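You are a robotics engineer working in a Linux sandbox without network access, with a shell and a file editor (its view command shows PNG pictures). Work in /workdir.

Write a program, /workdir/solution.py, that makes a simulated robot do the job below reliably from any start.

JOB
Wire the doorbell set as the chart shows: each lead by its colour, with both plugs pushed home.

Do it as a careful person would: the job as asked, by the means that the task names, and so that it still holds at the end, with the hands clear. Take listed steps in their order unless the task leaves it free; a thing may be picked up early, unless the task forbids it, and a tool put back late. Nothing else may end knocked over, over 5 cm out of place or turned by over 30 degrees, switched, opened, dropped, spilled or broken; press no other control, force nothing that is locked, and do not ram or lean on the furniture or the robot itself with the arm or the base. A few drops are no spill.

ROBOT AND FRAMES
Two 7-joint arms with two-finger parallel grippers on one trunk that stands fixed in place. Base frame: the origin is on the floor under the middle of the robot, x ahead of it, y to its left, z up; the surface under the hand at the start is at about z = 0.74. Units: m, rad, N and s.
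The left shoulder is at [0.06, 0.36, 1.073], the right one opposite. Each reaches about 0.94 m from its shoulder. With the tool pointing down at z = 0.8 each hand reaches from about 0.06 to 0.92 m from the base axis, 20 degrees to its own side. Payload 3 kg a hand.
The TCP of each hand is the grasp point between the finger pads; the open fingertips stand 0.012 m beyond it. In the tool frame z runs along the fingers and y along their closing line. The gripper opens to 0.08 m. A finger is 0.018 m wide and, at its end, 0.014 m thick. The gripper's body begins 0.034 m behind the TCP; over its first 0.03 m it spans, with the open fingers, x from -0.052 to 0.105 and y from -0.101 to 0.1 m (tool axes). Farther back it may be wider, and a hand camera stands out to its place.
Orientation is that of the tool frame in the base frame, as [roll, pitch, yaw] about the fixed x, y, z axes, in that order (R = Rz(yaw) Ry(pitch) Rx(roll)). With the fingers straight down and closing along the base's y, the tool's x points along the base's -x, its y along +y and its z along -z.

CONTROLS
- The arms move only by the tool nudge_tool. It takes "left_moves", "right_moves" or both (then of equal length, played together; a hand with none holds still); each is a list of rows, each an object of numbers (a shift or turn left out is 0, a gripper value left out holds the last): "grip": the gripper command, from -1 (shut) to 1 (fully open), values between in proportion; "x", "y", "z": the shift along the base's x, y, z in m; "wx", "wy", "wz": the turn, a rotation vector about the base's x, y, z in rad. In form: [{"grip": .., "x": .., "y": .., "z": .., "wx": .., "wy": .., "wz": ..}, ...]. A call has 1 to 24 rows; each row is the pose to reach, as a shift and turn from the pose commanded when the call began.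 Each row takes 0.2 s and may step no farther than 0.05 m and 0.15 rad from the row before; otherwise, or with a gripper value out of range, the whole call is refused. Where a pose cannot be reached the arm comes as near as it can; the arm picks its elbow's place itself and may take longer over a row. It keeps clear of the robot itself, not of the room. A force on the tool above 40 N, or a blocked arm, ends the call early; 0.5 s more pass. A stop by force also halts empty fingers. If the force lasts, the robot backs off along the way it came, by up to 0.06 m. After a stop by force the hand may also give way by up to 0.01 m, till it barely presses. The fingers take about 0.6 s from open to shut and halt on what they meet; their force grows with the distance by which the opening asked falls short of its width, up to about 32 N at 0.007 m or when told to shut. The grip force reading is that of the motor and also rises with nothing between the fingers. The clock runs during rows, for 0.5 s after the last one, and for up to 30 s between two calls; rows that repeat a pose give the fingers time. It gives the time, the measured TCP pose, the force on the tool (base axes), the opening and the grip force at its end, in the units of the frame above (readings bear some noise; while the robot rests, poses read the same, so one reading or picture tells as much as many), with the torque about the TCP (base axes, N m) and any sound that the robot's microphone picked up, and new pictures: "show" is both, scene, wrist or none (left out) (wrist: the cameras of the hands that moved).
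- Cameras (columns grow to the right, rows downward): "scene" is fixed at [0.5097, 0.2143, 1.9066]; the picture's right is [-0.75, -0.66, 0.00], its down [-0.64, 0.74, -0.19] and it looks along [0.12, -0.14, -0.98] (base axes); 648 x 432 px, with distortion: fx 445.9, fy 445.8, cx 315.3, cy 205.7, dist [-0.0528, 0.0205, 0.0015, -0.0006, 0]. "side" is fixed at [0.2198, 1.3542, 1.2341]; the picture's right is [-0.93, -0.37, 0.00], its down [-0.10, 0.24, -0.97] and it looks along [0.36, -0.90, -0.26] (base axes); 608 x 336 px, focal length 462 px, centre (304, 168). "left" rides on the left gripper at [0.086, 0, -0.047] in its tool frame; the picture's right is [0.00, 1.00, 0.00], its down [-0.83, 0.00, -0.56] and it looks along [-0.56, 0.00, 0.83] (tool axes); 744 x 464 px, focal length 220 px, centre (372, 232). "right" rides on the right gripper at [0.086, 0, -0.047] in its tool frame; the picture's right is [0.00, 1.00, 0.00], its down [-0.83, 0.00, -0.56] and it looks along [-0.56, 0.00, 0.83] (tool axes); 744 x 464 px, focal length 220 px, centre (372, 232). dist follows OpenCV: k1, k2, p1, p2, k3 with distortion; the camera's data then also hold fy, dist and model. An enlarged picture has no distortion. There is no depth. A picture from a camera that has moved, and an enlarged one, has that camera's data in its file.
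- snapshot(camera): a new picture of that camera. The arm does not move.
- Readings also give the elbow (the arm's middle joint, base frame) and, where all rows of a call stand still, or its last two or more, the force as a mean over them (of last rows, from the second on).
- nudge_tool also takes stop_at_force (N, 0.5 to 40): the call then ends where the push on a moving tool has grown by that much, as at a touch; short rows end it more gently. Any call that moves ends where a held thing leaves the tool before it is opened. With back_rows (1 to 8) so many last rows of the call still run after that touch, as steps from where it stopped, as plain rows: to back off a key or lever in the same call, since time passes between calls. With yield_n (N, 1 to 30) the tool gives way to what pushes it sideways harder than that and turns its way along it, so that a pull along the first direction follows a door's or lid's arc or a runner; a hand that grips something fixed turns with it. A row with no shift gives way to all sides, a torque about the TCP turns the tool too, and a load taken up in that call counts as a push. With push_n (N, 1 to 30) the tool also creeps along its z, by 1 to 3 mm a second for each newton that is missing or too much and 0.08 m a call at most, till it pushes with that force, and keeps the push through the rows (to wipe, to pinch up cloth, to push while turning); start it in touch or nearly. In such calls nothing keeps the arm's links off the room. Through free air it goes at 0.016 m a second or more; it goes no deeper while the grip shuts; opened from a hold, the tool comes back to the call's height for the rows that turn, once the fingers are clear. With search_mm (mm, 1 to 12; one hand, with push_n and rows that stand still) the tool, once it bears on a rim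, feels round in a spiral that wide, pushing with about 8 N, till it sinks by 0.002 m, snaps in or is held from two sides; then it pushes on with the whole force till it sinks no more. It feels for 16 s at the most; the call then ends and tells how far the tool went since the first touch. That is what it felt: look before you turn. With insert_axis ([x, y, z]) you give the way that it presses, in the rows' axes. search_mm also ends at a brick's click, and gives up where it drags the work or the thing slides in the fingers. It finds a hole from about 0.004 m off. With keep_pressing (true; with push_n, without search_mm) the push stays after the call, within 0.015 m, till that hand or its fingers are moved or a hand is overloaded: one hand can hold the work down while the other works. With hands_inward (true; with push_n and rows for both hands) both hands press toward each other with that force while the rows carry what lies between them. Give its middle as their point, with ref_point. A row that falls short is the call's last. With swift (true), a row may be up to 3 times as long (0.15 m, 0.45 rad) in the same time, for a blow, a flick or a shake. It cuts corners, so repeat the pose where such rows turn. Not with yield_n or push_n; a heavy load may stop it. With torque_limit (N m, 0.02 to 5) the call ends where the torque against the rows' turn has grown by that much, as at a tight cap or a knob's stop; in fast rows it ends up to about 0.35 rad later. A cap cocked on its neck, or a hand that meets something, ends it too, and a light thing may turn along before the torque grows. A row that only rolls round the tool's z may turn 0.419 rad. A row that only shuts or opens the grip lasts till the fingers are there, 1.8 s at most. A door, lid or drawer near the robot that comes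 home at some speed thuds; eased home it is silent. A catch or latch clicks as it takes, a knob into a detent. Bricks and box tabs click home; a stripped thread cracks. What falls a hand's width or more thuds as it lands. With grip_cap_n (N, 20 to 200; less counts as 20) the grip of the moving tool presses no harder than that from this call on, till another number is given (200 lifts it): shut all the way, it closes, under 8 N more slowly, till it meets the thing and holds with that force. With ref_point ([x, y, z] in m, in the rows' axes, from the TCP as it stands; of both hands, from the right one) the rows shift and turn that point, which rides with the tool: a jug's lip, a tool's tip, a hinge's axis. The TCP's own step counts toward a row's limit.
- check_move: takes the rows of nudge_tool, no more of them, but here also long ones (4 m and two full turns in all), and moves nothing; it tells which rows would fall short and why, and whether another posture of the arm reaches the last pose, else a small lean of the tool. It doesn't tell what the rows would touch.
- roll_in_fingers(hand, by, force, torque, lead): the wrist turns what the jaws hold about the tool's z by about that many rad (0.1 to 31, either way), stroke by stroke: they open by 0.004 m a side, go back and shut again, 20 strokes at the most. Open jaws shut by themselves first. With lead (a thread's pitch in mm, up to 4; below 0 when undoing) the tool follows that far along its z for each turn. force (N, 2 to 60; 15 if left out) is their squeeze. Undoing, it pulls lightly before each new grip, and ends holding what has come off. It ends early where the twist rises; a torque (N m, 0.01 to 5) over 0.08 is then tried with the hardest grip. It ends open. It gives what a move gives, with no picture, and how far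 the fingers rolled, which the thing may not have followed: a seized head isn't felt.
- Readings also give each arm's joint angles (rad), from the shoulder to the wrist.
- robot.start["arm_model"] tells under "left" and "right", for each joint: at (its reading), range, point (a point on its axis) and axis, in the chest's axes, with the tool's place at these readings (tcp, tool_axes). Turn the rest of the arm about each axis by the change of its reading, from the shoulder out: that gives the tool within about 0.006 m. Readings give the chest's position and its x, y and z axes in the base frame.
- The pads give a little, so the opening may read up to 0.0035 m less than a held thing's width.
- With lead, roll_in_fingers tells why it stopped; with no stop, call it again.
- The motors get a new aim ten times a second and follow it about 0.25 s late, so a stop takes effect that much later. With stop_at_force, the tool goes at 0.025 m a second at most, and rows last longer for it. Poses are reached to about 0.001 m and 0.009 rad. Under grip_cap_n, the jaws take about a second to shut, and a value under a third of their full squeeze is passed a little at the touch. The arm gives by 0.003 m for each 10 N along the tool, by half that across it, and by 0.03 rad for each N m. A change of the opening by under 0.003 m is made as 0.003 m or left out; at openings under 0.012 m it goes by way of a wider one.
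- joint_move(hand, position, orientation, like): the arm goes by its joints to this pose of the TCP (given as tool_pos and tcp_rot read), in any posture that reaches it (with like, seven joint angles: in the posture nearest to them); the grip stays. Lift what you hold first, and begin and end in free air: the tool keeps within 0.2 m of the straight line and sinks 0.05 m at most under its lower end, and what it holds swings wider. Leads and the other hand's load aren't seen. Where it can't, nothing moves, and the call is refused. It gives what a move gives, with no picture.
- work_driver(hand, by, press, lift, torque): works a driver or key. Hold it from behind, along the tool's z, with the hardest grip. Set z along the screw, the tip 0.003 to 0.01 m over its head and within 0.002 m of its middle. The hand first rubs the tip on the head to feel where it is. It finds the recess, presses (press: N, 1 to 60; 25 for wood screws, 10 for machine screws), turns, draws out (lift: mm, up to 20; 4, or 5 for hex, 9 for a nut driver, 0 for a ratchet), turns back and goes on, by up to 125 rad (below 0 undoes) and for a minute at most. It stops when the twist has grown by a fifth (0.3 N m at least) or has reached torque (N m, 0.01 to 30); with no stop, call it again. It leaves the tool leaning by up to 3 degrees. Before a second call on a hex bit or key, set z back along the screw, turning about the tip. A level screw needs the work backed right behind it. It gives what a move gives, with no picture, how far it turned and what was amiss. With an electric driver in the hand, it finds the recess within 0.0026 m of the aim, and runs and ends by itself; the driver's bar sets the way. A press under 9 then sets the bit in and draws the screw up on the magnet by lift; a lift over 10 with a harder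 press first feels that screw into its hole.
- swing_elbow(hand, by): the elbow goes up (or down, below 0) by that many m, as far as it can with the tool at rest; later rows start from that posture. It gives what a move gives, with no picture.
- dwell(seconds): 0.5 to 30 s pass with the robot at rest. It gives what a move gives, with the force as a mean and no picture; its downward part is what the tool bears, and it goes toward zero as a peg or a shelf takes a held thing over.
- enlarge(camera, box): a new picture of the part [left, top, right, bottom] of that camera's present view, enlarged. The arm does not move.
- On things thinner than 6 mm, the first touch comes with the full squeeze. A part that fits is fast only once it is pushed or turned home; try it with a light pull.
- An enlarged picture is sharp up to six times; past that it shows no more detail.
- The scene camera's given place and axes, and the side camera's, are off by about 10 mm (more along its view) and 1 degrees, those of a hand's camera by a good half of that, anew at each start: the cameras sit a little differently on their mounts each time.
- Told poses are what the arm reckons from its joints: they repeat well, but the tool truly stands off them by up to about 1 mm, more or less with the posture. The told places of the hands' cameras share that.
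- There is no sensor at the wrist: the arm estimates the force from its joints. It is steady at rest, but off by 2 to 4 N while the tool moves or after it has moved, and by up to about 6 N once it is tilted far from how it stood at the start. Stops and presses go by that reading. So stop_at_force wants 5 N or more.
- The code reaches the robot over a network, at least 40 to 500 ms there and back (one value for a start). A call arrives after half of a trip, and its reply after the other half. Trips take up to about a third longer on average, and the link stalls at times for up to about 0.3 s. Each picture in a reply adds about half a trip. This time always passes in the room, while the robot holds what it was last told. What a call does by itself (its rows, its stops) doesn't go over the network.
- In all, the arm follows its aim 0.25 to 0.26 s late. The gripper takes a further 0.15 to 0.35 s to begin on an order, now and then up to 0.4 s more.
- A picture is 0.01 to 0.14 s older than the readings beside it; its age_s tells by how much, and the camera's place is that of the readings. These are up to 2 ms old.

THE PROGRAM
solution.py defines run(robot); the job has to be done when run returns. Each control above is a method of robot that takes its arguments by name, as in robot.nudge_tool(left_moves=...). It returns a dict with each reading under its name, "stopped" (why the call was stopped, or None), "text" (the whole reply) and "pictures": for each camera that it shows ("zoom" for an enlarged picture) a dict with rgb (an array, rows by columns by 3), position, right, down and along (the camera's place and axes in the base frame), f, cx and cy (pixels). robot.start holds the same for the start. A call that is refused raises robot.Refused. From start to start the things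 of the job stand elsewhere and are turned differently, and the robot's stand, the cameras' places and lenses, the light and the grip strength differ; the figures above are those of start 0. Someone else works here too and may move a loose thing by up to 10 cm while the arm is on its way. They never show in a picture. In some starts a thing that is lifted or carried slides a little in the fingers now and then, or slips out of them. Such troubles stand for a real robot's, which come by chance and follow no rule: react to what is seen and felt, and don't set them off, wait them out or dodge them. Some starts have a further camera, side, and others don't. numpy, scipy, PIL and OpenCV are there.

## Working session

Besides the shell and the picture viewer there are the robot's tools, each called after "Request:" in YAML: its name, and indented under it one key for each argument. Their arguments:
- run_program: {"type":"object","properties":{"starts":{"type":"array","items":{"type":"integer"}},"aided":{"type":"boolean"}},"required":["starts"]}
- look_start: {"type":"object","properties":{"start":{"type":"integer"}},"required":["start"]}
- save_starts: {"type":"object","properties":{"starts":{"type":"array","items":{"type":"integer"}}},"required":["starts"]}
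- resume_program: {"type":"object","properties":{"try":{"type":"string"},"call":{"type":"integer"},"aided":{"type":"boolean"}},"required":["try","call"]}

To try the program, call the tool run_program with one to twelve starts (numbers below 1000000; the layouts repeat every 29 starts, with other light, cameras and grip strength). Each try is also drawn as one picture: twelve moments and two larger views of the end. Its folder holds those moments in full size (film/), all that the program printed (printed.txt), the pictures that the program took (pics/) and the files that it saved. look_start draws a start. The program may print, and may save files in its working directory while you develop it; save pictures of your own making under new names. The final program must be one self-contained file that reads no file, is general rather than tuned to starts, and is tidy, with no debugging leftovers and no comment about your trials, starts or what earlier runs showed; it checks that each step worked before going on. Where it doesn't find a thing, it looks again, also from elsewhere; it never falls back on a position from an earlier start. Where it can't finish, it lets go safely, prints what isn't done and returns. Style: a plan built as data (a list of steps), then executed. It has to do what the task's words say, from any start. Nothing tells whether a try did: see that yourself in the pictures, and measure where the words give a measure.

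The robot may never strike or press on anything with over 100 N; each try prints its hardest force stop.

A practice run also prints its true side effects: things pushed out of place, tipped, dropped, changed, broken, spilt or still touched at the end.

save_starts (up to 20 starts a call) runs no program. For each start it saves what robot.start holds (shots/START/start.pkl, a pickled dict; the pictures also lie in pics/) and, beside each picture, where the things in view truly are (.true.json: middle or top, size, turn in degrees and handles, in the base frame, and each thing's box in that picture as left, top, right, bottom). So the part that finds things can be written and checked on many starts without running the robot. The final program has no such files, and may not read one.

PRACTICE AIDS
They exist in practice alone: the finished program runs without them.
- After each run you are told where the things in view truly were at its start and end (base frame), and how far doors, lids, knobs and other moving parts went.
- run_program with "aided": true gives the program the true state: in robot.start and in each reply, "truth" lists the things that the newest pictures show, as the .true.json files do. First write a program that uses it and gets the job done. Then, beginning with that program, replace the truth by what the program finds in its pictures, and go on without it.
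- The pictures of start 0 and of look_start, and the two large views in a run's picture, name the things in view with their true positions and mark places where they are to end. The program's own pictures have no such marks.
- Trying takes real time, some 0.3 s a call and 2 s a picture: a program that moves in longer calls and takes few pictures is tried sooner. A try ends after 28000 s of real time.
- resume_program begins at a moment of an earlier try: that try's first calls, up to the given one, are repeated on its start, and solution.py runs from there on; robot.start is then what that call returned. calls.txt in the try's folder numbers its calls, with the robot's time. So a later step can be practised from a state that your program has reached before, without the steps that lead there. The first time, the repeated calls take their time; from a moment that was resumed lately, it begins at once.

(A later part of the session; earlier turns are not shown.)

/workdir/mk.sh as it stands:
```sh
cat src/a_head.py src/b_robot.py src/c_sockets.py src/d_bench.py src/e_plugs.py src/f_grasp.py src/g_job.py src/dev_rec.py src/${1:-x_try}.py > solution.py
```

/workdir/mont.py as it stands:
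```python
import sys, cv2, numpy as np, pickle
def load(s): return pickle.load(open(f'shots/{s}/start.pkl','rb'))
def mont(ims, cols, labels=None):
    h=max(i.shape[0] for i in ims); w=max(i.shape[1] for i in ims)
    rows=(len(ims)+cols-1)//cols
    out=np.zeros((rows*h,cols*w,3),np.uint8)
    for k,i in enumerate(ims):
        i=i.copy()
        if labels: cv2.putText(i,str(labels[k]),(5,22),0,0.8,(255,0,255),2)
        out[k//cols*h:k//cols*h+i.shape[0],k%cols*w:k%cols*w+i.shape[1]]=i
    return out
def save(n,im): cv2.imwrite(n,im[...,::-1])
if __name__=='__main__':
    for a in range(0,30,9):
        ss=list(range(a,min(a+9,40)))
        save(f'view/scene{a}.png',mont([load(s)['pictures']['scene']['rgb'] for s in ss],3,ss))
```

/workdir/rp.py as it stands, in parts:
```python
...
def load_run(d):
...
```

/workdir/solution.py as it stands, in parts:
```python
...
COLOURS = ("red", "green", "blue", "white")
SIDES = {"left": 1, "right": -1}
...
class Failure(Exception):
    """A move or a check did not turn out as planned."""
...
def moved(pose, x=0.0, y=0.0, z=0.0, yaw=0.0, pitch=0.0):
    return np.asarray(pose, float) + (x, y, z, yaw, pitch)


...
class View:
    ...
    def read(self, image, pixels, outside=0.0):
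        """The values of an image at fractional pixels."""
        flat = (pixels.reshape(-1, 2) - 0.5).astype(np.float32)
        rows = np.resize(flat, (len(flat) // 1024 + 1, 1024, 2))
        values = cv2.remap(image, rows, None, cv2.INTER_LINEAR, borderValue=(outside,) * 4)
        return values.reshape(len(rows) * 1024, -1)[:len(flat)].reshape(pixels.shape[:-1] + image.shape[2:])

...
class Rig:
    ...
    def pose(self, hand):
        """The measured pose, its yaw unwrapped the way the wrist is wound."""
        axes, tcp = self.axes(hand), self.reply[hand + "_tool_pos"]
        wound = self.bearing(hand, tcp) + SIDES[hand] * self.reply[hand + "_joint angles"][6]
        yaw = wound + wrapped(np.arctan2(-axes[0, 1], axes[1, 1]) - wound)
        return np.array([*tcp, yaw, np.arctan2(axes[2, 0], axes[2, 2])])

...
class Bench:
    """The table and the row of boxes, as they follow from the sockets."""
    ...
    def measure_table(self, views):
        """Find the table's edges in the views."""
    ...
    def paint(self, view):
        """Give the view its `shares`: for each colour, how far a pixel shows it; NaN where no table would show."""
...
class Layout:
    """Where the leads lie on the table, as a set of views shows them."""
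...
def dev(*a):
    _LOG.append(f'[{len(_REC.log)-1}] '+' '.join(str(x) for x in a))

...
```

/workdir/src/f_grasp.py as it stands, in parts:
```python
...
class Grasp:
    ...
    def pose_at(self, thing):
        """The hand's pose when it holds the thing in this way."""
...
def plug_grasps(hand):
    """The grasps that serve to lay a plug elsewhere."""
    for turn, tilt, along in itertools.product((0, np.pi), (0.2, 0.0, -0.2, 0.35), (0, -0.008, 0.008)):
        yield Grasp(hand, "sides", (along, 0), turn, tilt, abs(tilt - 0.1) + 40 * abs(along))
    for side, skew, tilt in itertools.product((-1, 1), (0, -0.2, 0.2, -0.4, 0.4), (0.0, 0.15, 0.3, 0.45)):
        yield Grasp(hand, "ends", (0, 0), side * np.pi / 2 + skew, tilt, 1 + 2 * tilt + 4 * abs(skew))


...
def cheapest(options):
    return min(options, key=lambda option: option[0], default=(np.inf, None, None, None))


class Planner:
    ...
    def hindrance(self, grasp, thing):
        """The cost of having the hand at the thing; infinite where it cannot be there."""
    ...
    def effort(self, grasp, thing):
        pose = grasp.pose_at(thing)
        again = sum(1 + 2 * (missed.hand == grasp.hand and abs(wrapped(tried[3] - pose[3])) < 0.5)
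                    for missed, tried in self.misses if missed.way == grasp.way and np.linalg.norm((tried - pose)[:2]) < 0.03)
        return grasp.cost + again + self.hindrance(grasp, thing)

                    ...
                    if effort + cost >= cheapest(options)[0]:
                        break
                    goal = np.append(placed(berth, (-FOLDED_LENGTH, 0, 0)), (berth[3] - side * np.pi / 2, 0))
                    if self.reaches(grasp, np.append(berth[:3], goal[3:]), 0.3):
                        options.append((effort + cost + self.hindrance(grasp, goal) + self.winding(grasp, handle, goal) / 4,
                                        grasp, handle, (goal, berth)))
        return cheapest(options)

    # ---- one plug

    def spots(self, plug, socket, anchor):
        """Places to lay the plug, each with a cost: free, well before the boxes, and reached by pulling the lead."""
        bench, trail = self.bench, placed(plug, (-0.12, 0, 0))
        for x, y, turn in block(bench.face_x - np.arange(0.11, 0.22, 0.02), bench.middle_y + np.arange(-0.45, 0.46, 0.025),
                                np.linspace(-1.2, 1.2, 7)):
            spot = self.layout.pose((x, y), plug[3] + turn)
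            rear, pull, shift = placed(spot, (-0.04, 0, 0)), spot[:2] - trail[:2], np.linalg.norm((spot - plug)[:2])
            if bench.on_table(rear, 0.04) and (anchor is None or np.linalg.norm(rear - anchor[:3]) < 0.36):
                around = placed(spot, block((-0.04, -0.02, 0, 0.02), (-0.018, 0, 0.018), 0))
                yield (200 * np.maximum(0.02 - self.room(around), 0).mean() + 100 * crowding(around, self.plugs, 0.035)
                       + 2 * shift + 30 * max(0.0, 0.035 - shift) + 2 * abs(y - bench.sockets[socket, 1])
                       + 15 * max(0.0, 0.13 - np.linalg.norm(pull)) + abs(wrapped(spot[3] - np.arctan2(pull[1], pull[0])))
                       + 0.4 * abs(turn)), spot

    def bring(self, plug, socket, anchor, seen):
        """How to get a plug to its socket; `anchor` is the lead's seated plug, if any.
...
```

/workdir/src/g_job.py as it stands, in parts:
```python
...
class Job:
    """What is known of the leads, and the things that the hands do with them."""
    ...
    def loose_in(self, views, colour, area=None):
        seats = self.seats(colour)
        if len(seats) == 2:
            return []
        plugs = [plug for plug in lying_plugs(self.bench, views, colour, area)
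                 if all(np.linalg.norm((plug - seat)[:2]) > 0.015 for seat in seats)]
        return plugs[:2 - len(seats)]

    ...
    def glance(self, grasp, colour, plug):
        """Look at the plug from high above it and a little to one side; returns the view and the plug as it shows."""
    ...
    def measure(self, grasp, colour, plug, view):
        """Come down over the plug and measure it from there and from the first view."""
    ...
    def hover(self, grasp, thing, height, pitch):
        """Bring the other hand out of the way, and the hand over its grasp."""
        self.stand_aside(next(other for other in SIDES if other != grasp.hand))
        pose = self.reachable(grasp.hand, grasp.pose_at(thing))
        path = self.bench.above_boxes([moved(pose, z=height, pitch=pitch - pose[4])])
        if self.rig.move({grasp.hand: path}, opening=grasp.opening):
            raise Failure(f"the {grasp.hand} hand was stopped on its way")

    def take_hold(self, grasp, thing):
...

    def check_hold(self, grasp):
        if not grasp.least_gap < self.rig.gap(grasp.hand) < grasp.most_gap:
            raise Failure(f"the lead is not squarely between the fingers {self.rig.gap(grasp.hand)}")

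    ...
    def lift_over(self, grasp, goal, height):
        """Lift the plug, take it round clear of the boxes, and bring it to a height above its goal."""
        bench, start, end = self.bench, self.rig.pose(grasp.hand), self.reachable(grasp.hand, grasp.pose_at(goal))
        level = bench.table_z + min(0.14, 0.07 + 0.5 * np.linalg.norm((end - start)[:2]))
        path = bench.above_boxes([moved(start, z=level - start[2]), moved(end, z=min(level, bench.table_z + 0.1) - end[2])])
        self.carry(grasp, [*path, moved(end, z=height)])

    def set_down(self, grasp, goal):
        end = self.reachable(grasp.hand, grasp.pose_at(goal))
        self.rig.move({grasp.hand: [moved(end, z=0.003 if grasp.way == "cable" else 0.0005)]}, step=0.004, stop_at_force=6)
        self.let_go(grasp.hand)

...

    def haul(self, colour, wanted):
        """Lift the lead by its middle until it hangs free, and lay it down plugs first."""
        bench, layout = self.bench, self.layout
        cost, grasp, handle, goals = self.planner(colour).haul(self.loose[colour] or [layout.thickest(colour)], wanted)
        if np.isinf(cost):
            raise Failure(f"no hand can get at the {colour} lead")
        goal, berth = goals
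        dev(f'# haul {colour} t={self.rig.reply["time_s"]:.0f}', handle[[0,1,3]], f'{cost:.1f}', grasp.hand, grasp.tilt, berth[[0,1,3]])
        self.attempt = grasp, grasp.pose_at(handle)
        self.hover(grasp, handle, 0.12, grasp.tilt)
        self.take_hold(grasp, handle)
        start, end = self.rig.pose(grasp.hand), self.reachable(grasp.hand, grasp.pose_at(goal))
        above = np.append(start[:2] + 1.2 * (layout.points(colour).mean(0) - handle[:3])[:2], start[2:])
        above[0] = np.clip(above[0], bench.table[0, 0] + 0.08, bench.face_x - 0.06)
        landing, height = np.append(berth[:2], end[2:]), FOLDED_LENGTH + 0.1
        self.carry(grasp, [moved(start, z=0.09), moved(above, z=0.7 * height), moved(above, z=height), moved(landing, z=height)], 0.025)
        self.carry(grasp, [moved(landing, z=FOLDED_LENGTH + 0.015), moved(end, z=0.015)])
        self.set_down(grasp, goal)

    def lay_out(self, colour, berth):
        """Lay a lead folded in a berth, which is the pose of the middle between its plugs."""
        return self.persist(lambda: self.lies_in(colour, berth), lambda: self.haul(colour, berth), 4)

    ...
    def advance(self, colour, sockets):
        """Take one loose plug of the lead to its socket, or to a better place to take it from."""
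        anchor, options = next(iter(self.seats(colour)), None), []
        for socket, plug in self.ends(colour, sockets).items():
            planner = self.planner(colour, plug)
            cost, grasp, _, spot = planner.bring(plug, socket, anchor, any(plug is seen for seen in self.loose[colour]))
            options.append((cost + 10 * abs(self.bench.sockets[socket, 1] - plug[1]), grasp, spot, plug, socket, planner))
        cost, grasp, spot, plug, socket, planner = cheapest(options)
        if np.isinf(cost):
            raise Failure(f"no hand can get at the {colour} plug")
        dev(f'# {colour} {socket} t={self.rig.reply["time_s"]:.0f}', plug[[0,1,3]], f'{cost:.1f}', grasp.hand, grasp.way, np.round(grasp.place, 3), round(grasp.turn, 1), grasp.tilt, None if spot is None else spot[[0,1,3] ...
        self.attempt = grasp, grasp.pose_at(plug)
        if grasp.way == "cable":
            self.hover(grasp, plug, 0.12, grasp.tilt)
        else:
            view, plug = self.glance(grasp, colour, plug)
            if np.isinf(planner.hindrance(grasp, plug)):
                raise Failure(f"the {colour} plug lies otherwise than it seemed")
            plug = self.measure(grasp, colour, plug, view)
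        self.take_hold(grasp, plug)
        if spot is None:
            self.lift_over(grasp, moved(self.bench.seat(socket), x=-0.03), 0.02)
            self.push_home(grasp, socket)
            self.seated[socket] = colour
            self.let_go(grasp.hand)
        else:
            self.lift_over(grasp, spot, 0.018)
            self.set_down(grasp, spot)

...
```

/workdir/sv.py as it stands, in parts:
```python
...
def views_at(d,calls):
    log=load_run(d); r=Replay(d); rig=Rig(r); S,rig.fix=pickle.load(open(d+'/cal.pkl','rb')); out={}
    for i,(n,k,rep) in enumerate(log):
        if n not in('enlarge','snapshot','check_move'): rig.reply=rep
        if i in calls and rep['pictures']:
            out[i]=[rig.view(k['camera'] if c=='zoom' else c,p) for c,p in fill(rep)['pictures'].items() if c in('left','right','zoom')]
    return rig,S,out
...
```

View /workdir/view/a.png

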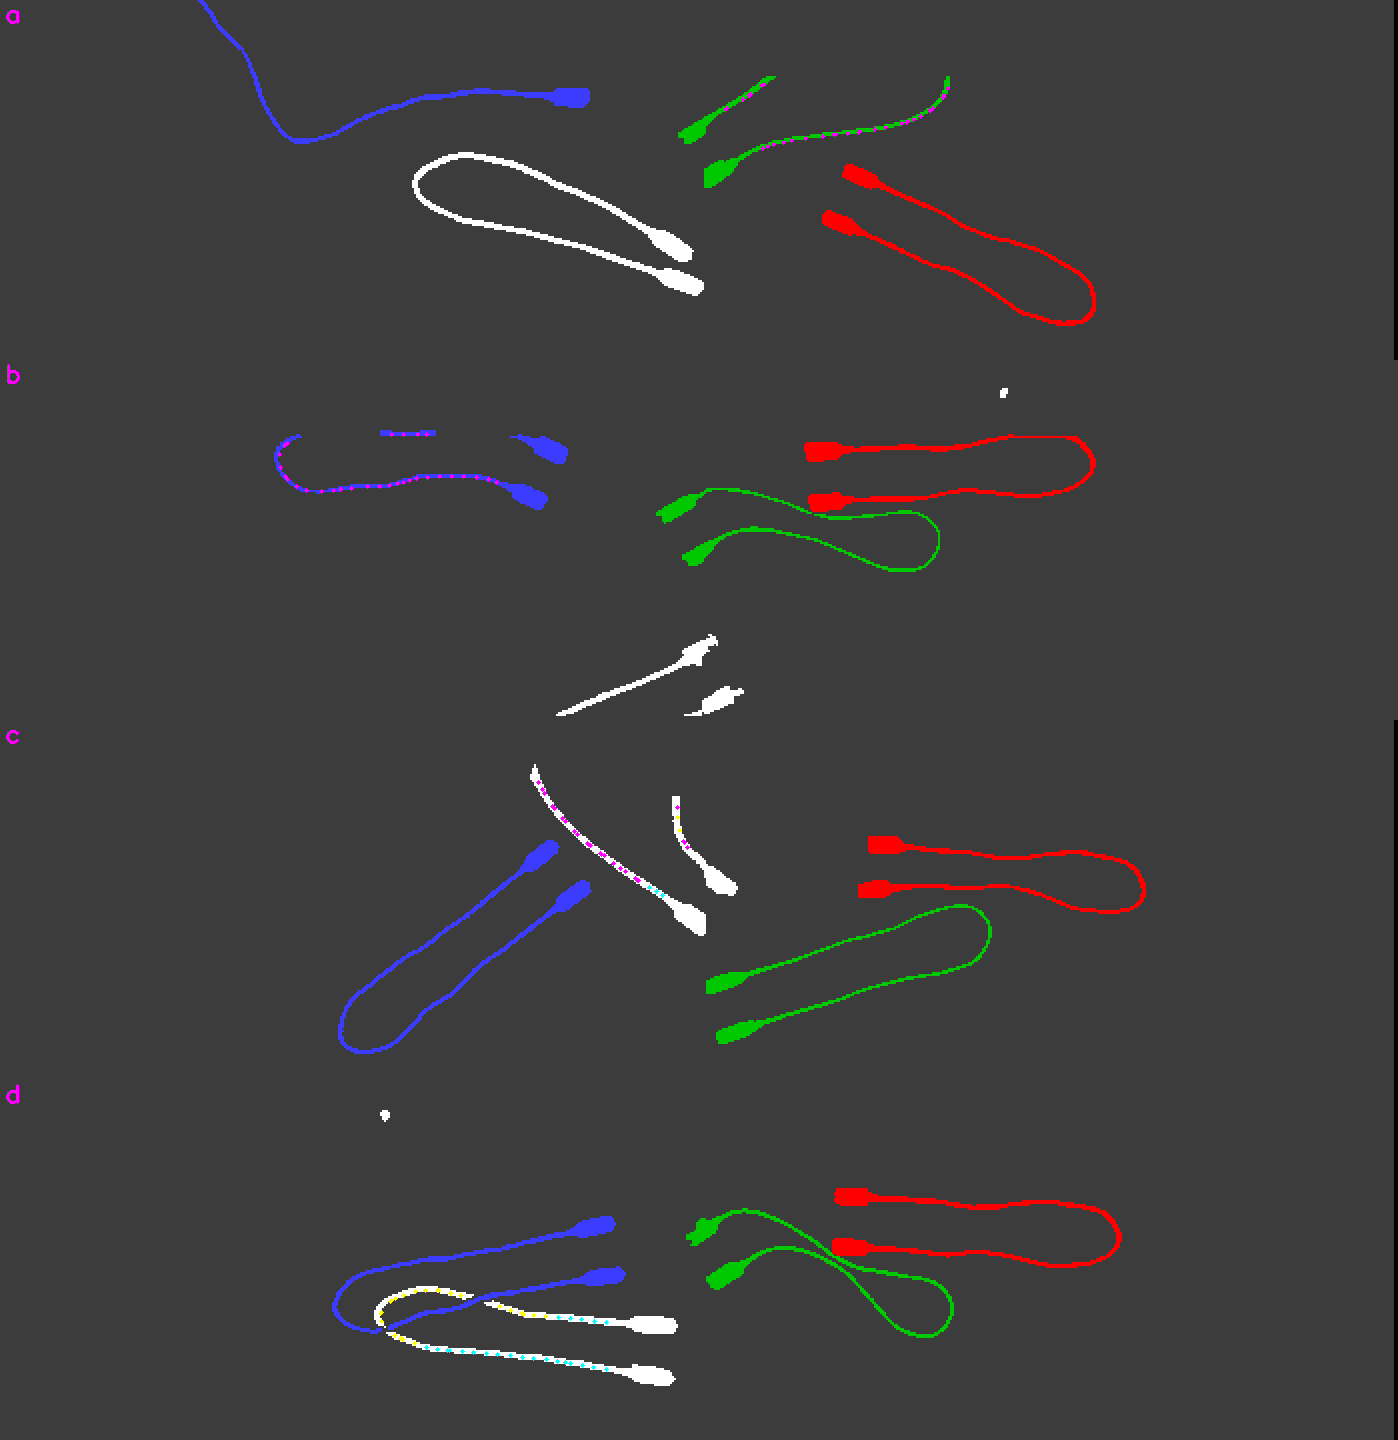

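View /workdir/view/b.png

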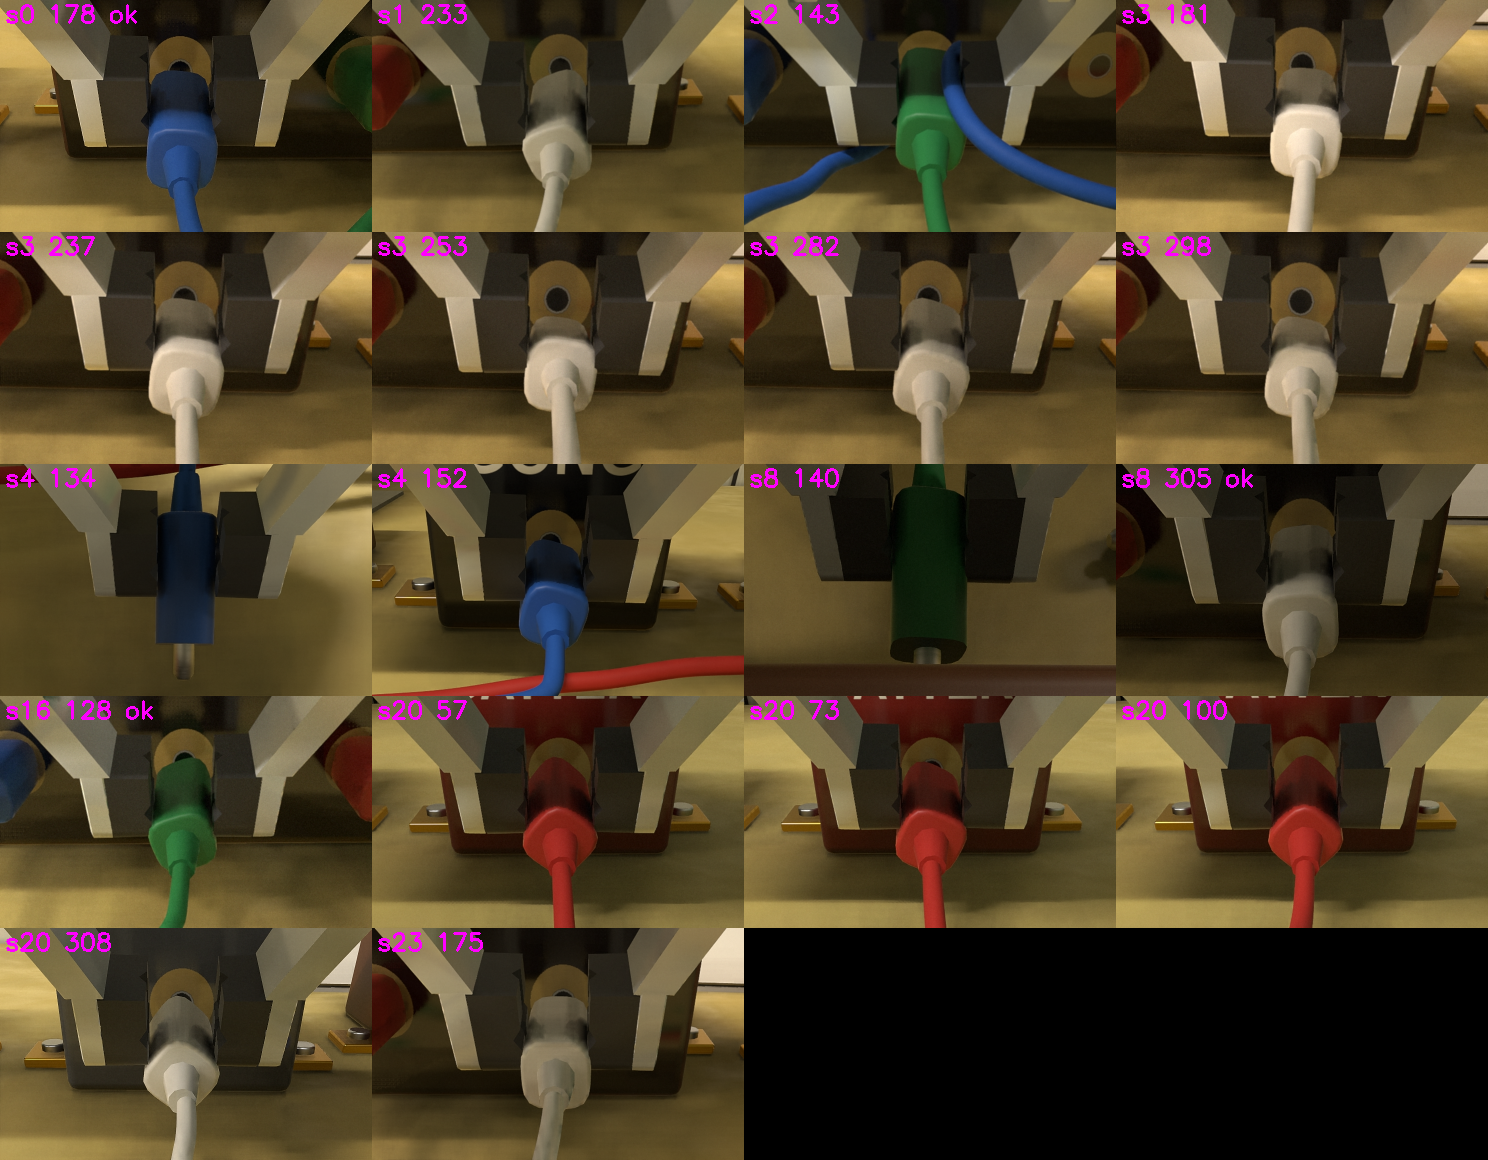

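```bash
cd /workdir && cat > t24.py <<'E'
from mont import *
ims=[]
for s in range(29):
    st=load(s); p=st['pictures']['scene']
    res=0.0022
    xs,ys=np.meshgrid(np.arange(0.96,0.36,-res),np.arange(0.62,-0.58,-res),indexing='ij')
    P=np.stack([xs,ys,0*xs+0.745],-1)-p['position']
    R=np.column_stack([p['right'],p['down'],p['along']]); L=P@R
    uv=(L[...,:2]/L[...,2:]*p['f']+[p['cx'],p['cy']]).astype('f4')
    ims.append(cv2.remap(p['rgb'],uv,None,cv2.INTER_CUBIC))
save('view/a.png',mont(ims[:15],3,range(15))); save('view/b.png',mont(ims[15:],3,range(15,29)))
E
python3 t24.py
```

```text
(no output)
```

View /workdir/view/a.png

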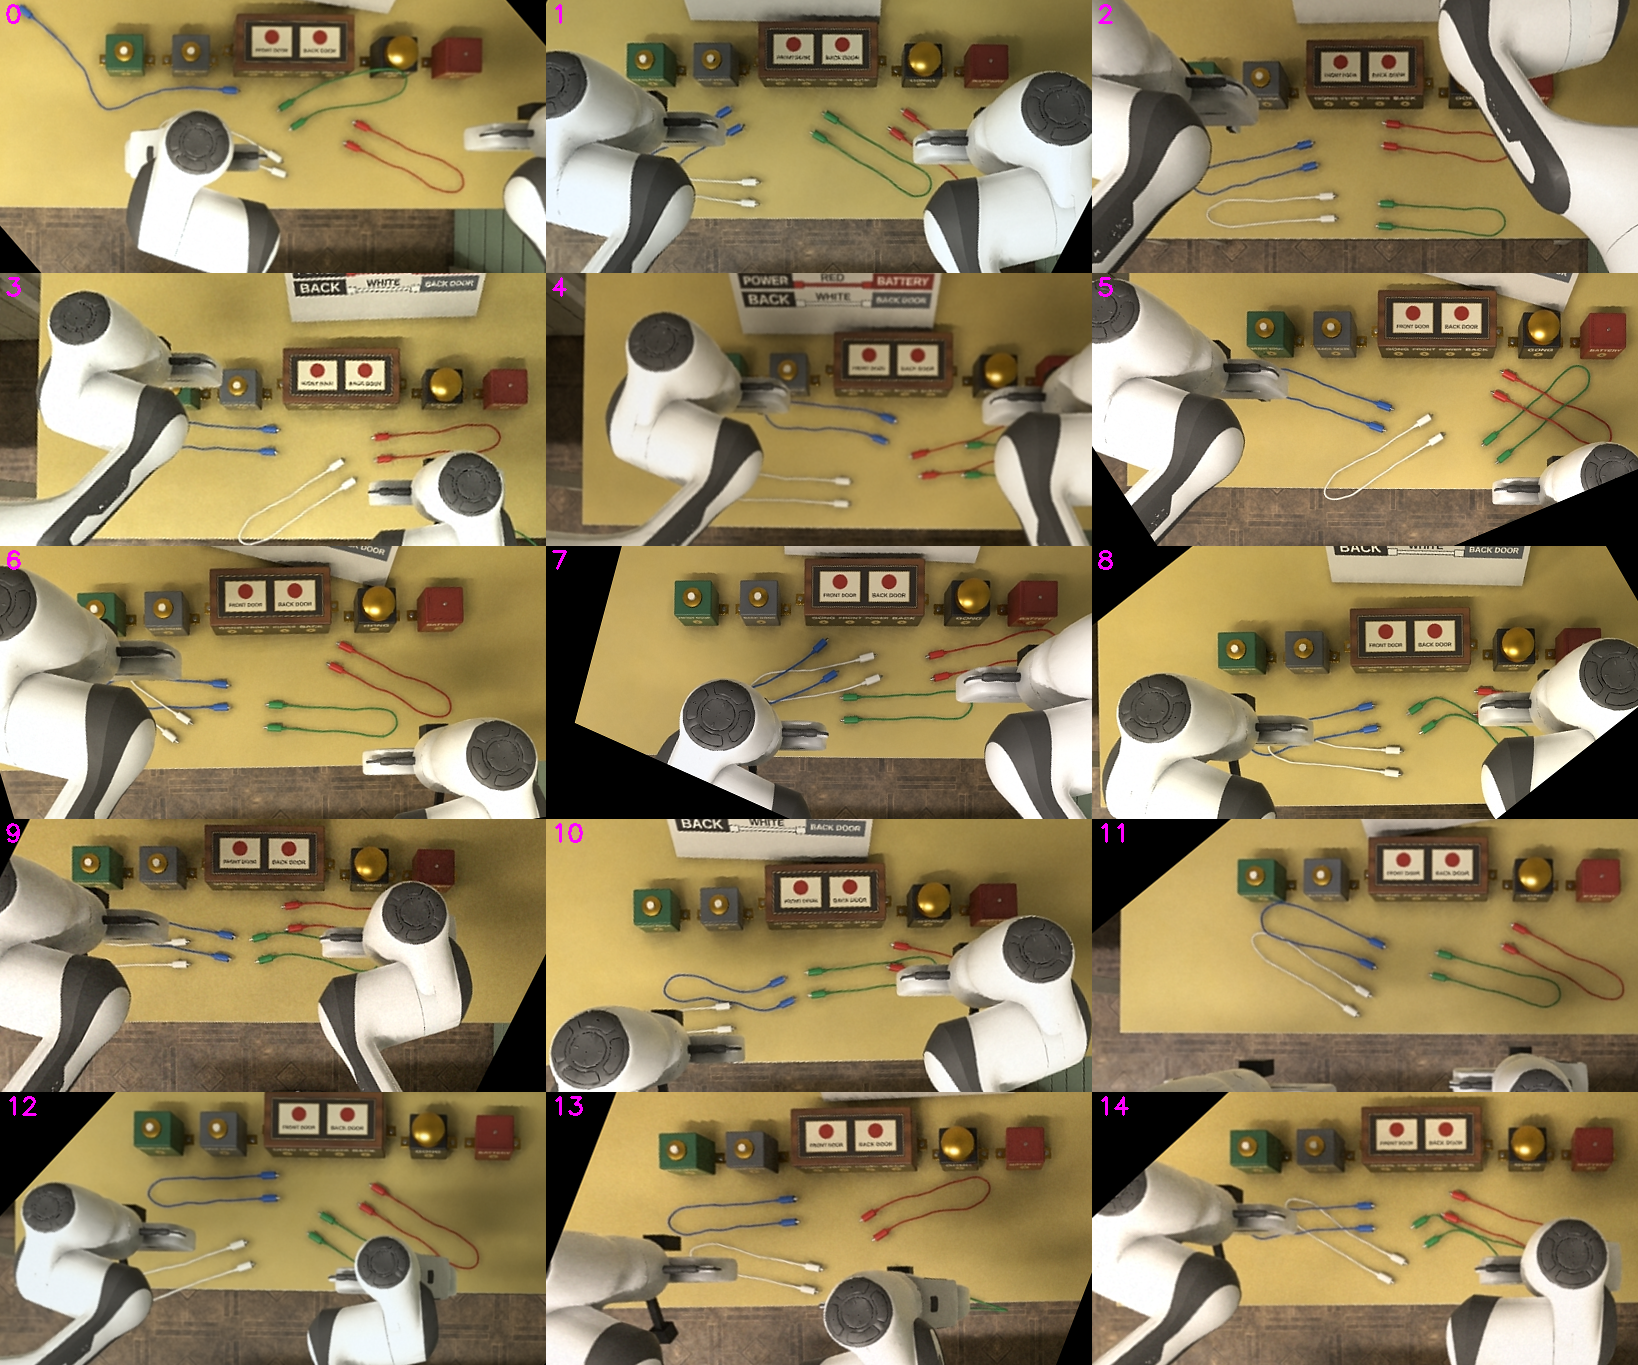

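View /workdir/view/b.png

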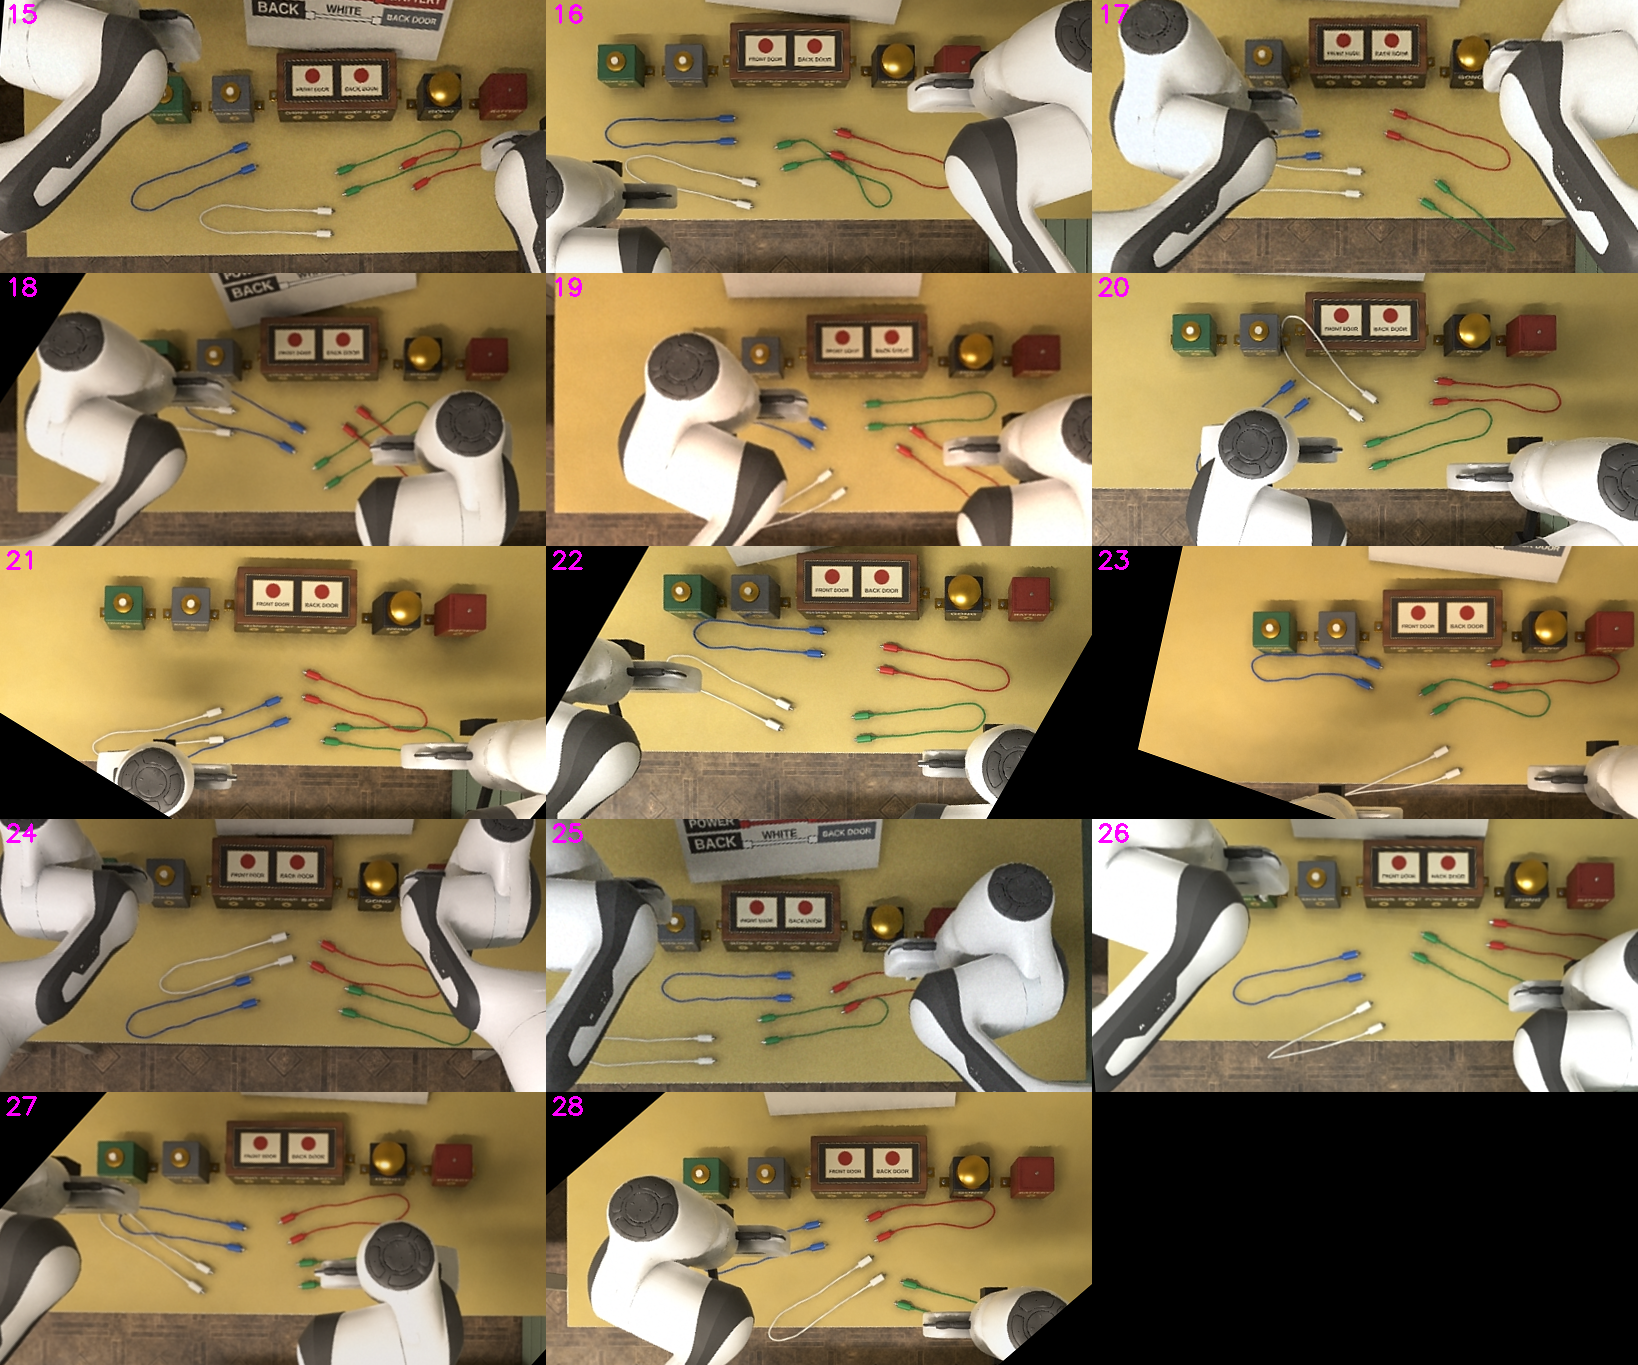

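```bash
cd /workdir && python3 - <<'E'
import re
p='src/f_grasp.py'; s=open(p).read()
s=s.replace('''    # ---- one plug

''','''    # ---- one plug

    def tug(self, plug):
        """How to pull the lead away from the boxes by a plug. Returns the cost, the grasp, the plug and its goal."""
        grasps = sorted(((self.effort(grasp, plug), grasp) for hand in SIDES for grasp in plug_grasps(hand)),
                        key=lambda entry: entry[0])
        spots = [self.layout.pose((self.bench.face_x - 0.21, plug[1] + y), plug[3]) for y in (0, -0.04, 0.04)]
        return cheapest((effort + self.hindrance(grasp, spot), grasp, plug, spot) for effort, grasp in grasps[:8] for spot in spots)

''')
open(p,'w').write(s)
p='src/g_job.py'; s=open(p).read()
s=s.replace('''        if np.isinf(cost):
            raise Failure(f"no hand can get at the {colour} lead")
        goal, berth = goals
''','''        if np.isinf(cost):
            return self.tug(colour)
        goal, berth = goals
''')
s=s.replace('''    def haul(self, colour, wanted):
''','''    def tug(self, colour):
        """Pull a lead away from the boxes by a plug."""
        cost, grasp, plug, spot = cheapest(self.planner(colour, plug).tug(plug) for plug in self.loose[colour])
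        if np.isinf(cost):
            raise Failure(f"no hand can get at the {colour} lead")
        dev(f'# tug {colour} t={self.rig.reply["time_s"]:.0f}', plug[[0,1,3]], f'{cost:.1f}', grasp.hand, grasp.way, grasp.tilt, spot[[0,1,3]])
        self.pick_up(grasp, colour, plug)
        self.lift_over(grasp, spot, 0.018)
        self.set_down(grasp, spot)

    def haul(self, colour, wanted):
''')
old=s[s.index('        self.attempt = grasp, grasp.pose_at(plug)\n        if grasp.way == "cable":'):s.index('        if spot is None:\n            self.lift_over(grasp, moved(self.bench.seat')]
s=s.replace(old,'        self.pick_up(grasp, colour, plug)\n')
s=s.replace('''    def check_hold(self, grasp):
''','''    def pick_up(self, grasp, colour, plug):
        """Look closely at a plug and take hold of it, or of the cable behind it."""
        self.attempt = grasp, grasp.pose_at(plug)
        if grasp.way == "cable":
            self.hover(grasp, plug, 0.12, grasp.tilt)
        else:
            planner = self.planner(colour, plug)
            view, plug = self.glance(grasp, colour, plug)
            if np.isinf(planner.hindrance(grasp, plug)):
                raise Failure(f"the {colour} plug lies otherwise than it seemed")
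            plug = self.measure(grasp, colour, plug, view)
        self.take_hold(grasp, plug)

    def check_hold(self, grasp):
''')
s=s.replace('''            planner = self.planner(colour, plug)
            cost, grasp, _, spot = planner.bring(plug, socket, anchor, any(plug is seen for seen in self.loose[colour]))
            options.append((cost + 10 * abs(self.bench.sockets[socket, 1] - plug[1]), grasp, spot, plug, socket, planner))
        cost, grasp, spot, plug, socket, planner = cheapest(options)
''','''            seen = any(plug is other for other in self.loose[colour])
            cost, grasp, _, spot = self.planner(colour, plug).bring(plug, socket, anchor, seen)
            options.append((cost + 10 * abs(self.bench.sockets[socket, 1] - plug[1]), grasp, spot, plug, socket))
        cost, grasp, spot, plug, socket = cheapest(options)
''')
s=s.replace("lambda: self.haul(colour, berth), 4)","lambda: self.haul(colour, berth), 5)")
open(p,'w').write(s)
E
cat > t25.py <<'E'
exec(open('t22.py').read().split('for d in')[0])
for s,col in ((0,'green'),(23,'blue'),(20,'white'),(23,'red')):
    d=f'runs/010_start{s}'
    log=load_run(d); c=[i for i,(n,k,r) in enumerate(log) if i>6 and len(r['pictures'])==2][0]
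    rig,S,out=views_at(d,[c]); rig.__class__=Rig; vs=out[c]
    for v in vs: v.__class__=View
    B=Bench(S); J=Job(rig,B); B.measure_table(vs); J.layout=Layout(B,[B.paint(v) for v in vs]); J.loose={k:J.loose_in(vs,k) for k in COLOURS}
    cost,g,p,sp=cheapest(J.planner(col, plug).tug(plug) for plug in J.loose[col]); print(s,col,cost,g.hand,g.way,g.tilt,p,sp)
E
python3 t25.py; sh mk.sh; python3 -m py_compile solution.py
```

```text
0 green 0.10543858238355351 left sides 0.2 [ 0.674 -0.048  0.747  2.089  0.001] [ 0.568 -0.088  0.747  2.089  0.   ]
23 blue 1.3 left ends 0.15 [ 0.659  0.038  0.749 -1.976  0.001] [ 0.517  0.038  0.747 -1.976  0.   ]
20 white 0.1 left sides 0.2 [ 0.649  0.037  0.749 -2.212 -0.009] [ 0.568  0.077  0.747 -2.212  0.   ]
23 red 1.9093377487828105 right ends 0.45 [ 0.705 -0.257  0.747  1.657 -0.006] [ 0.517 -0.257  0.747  1.657  0.   ]
```

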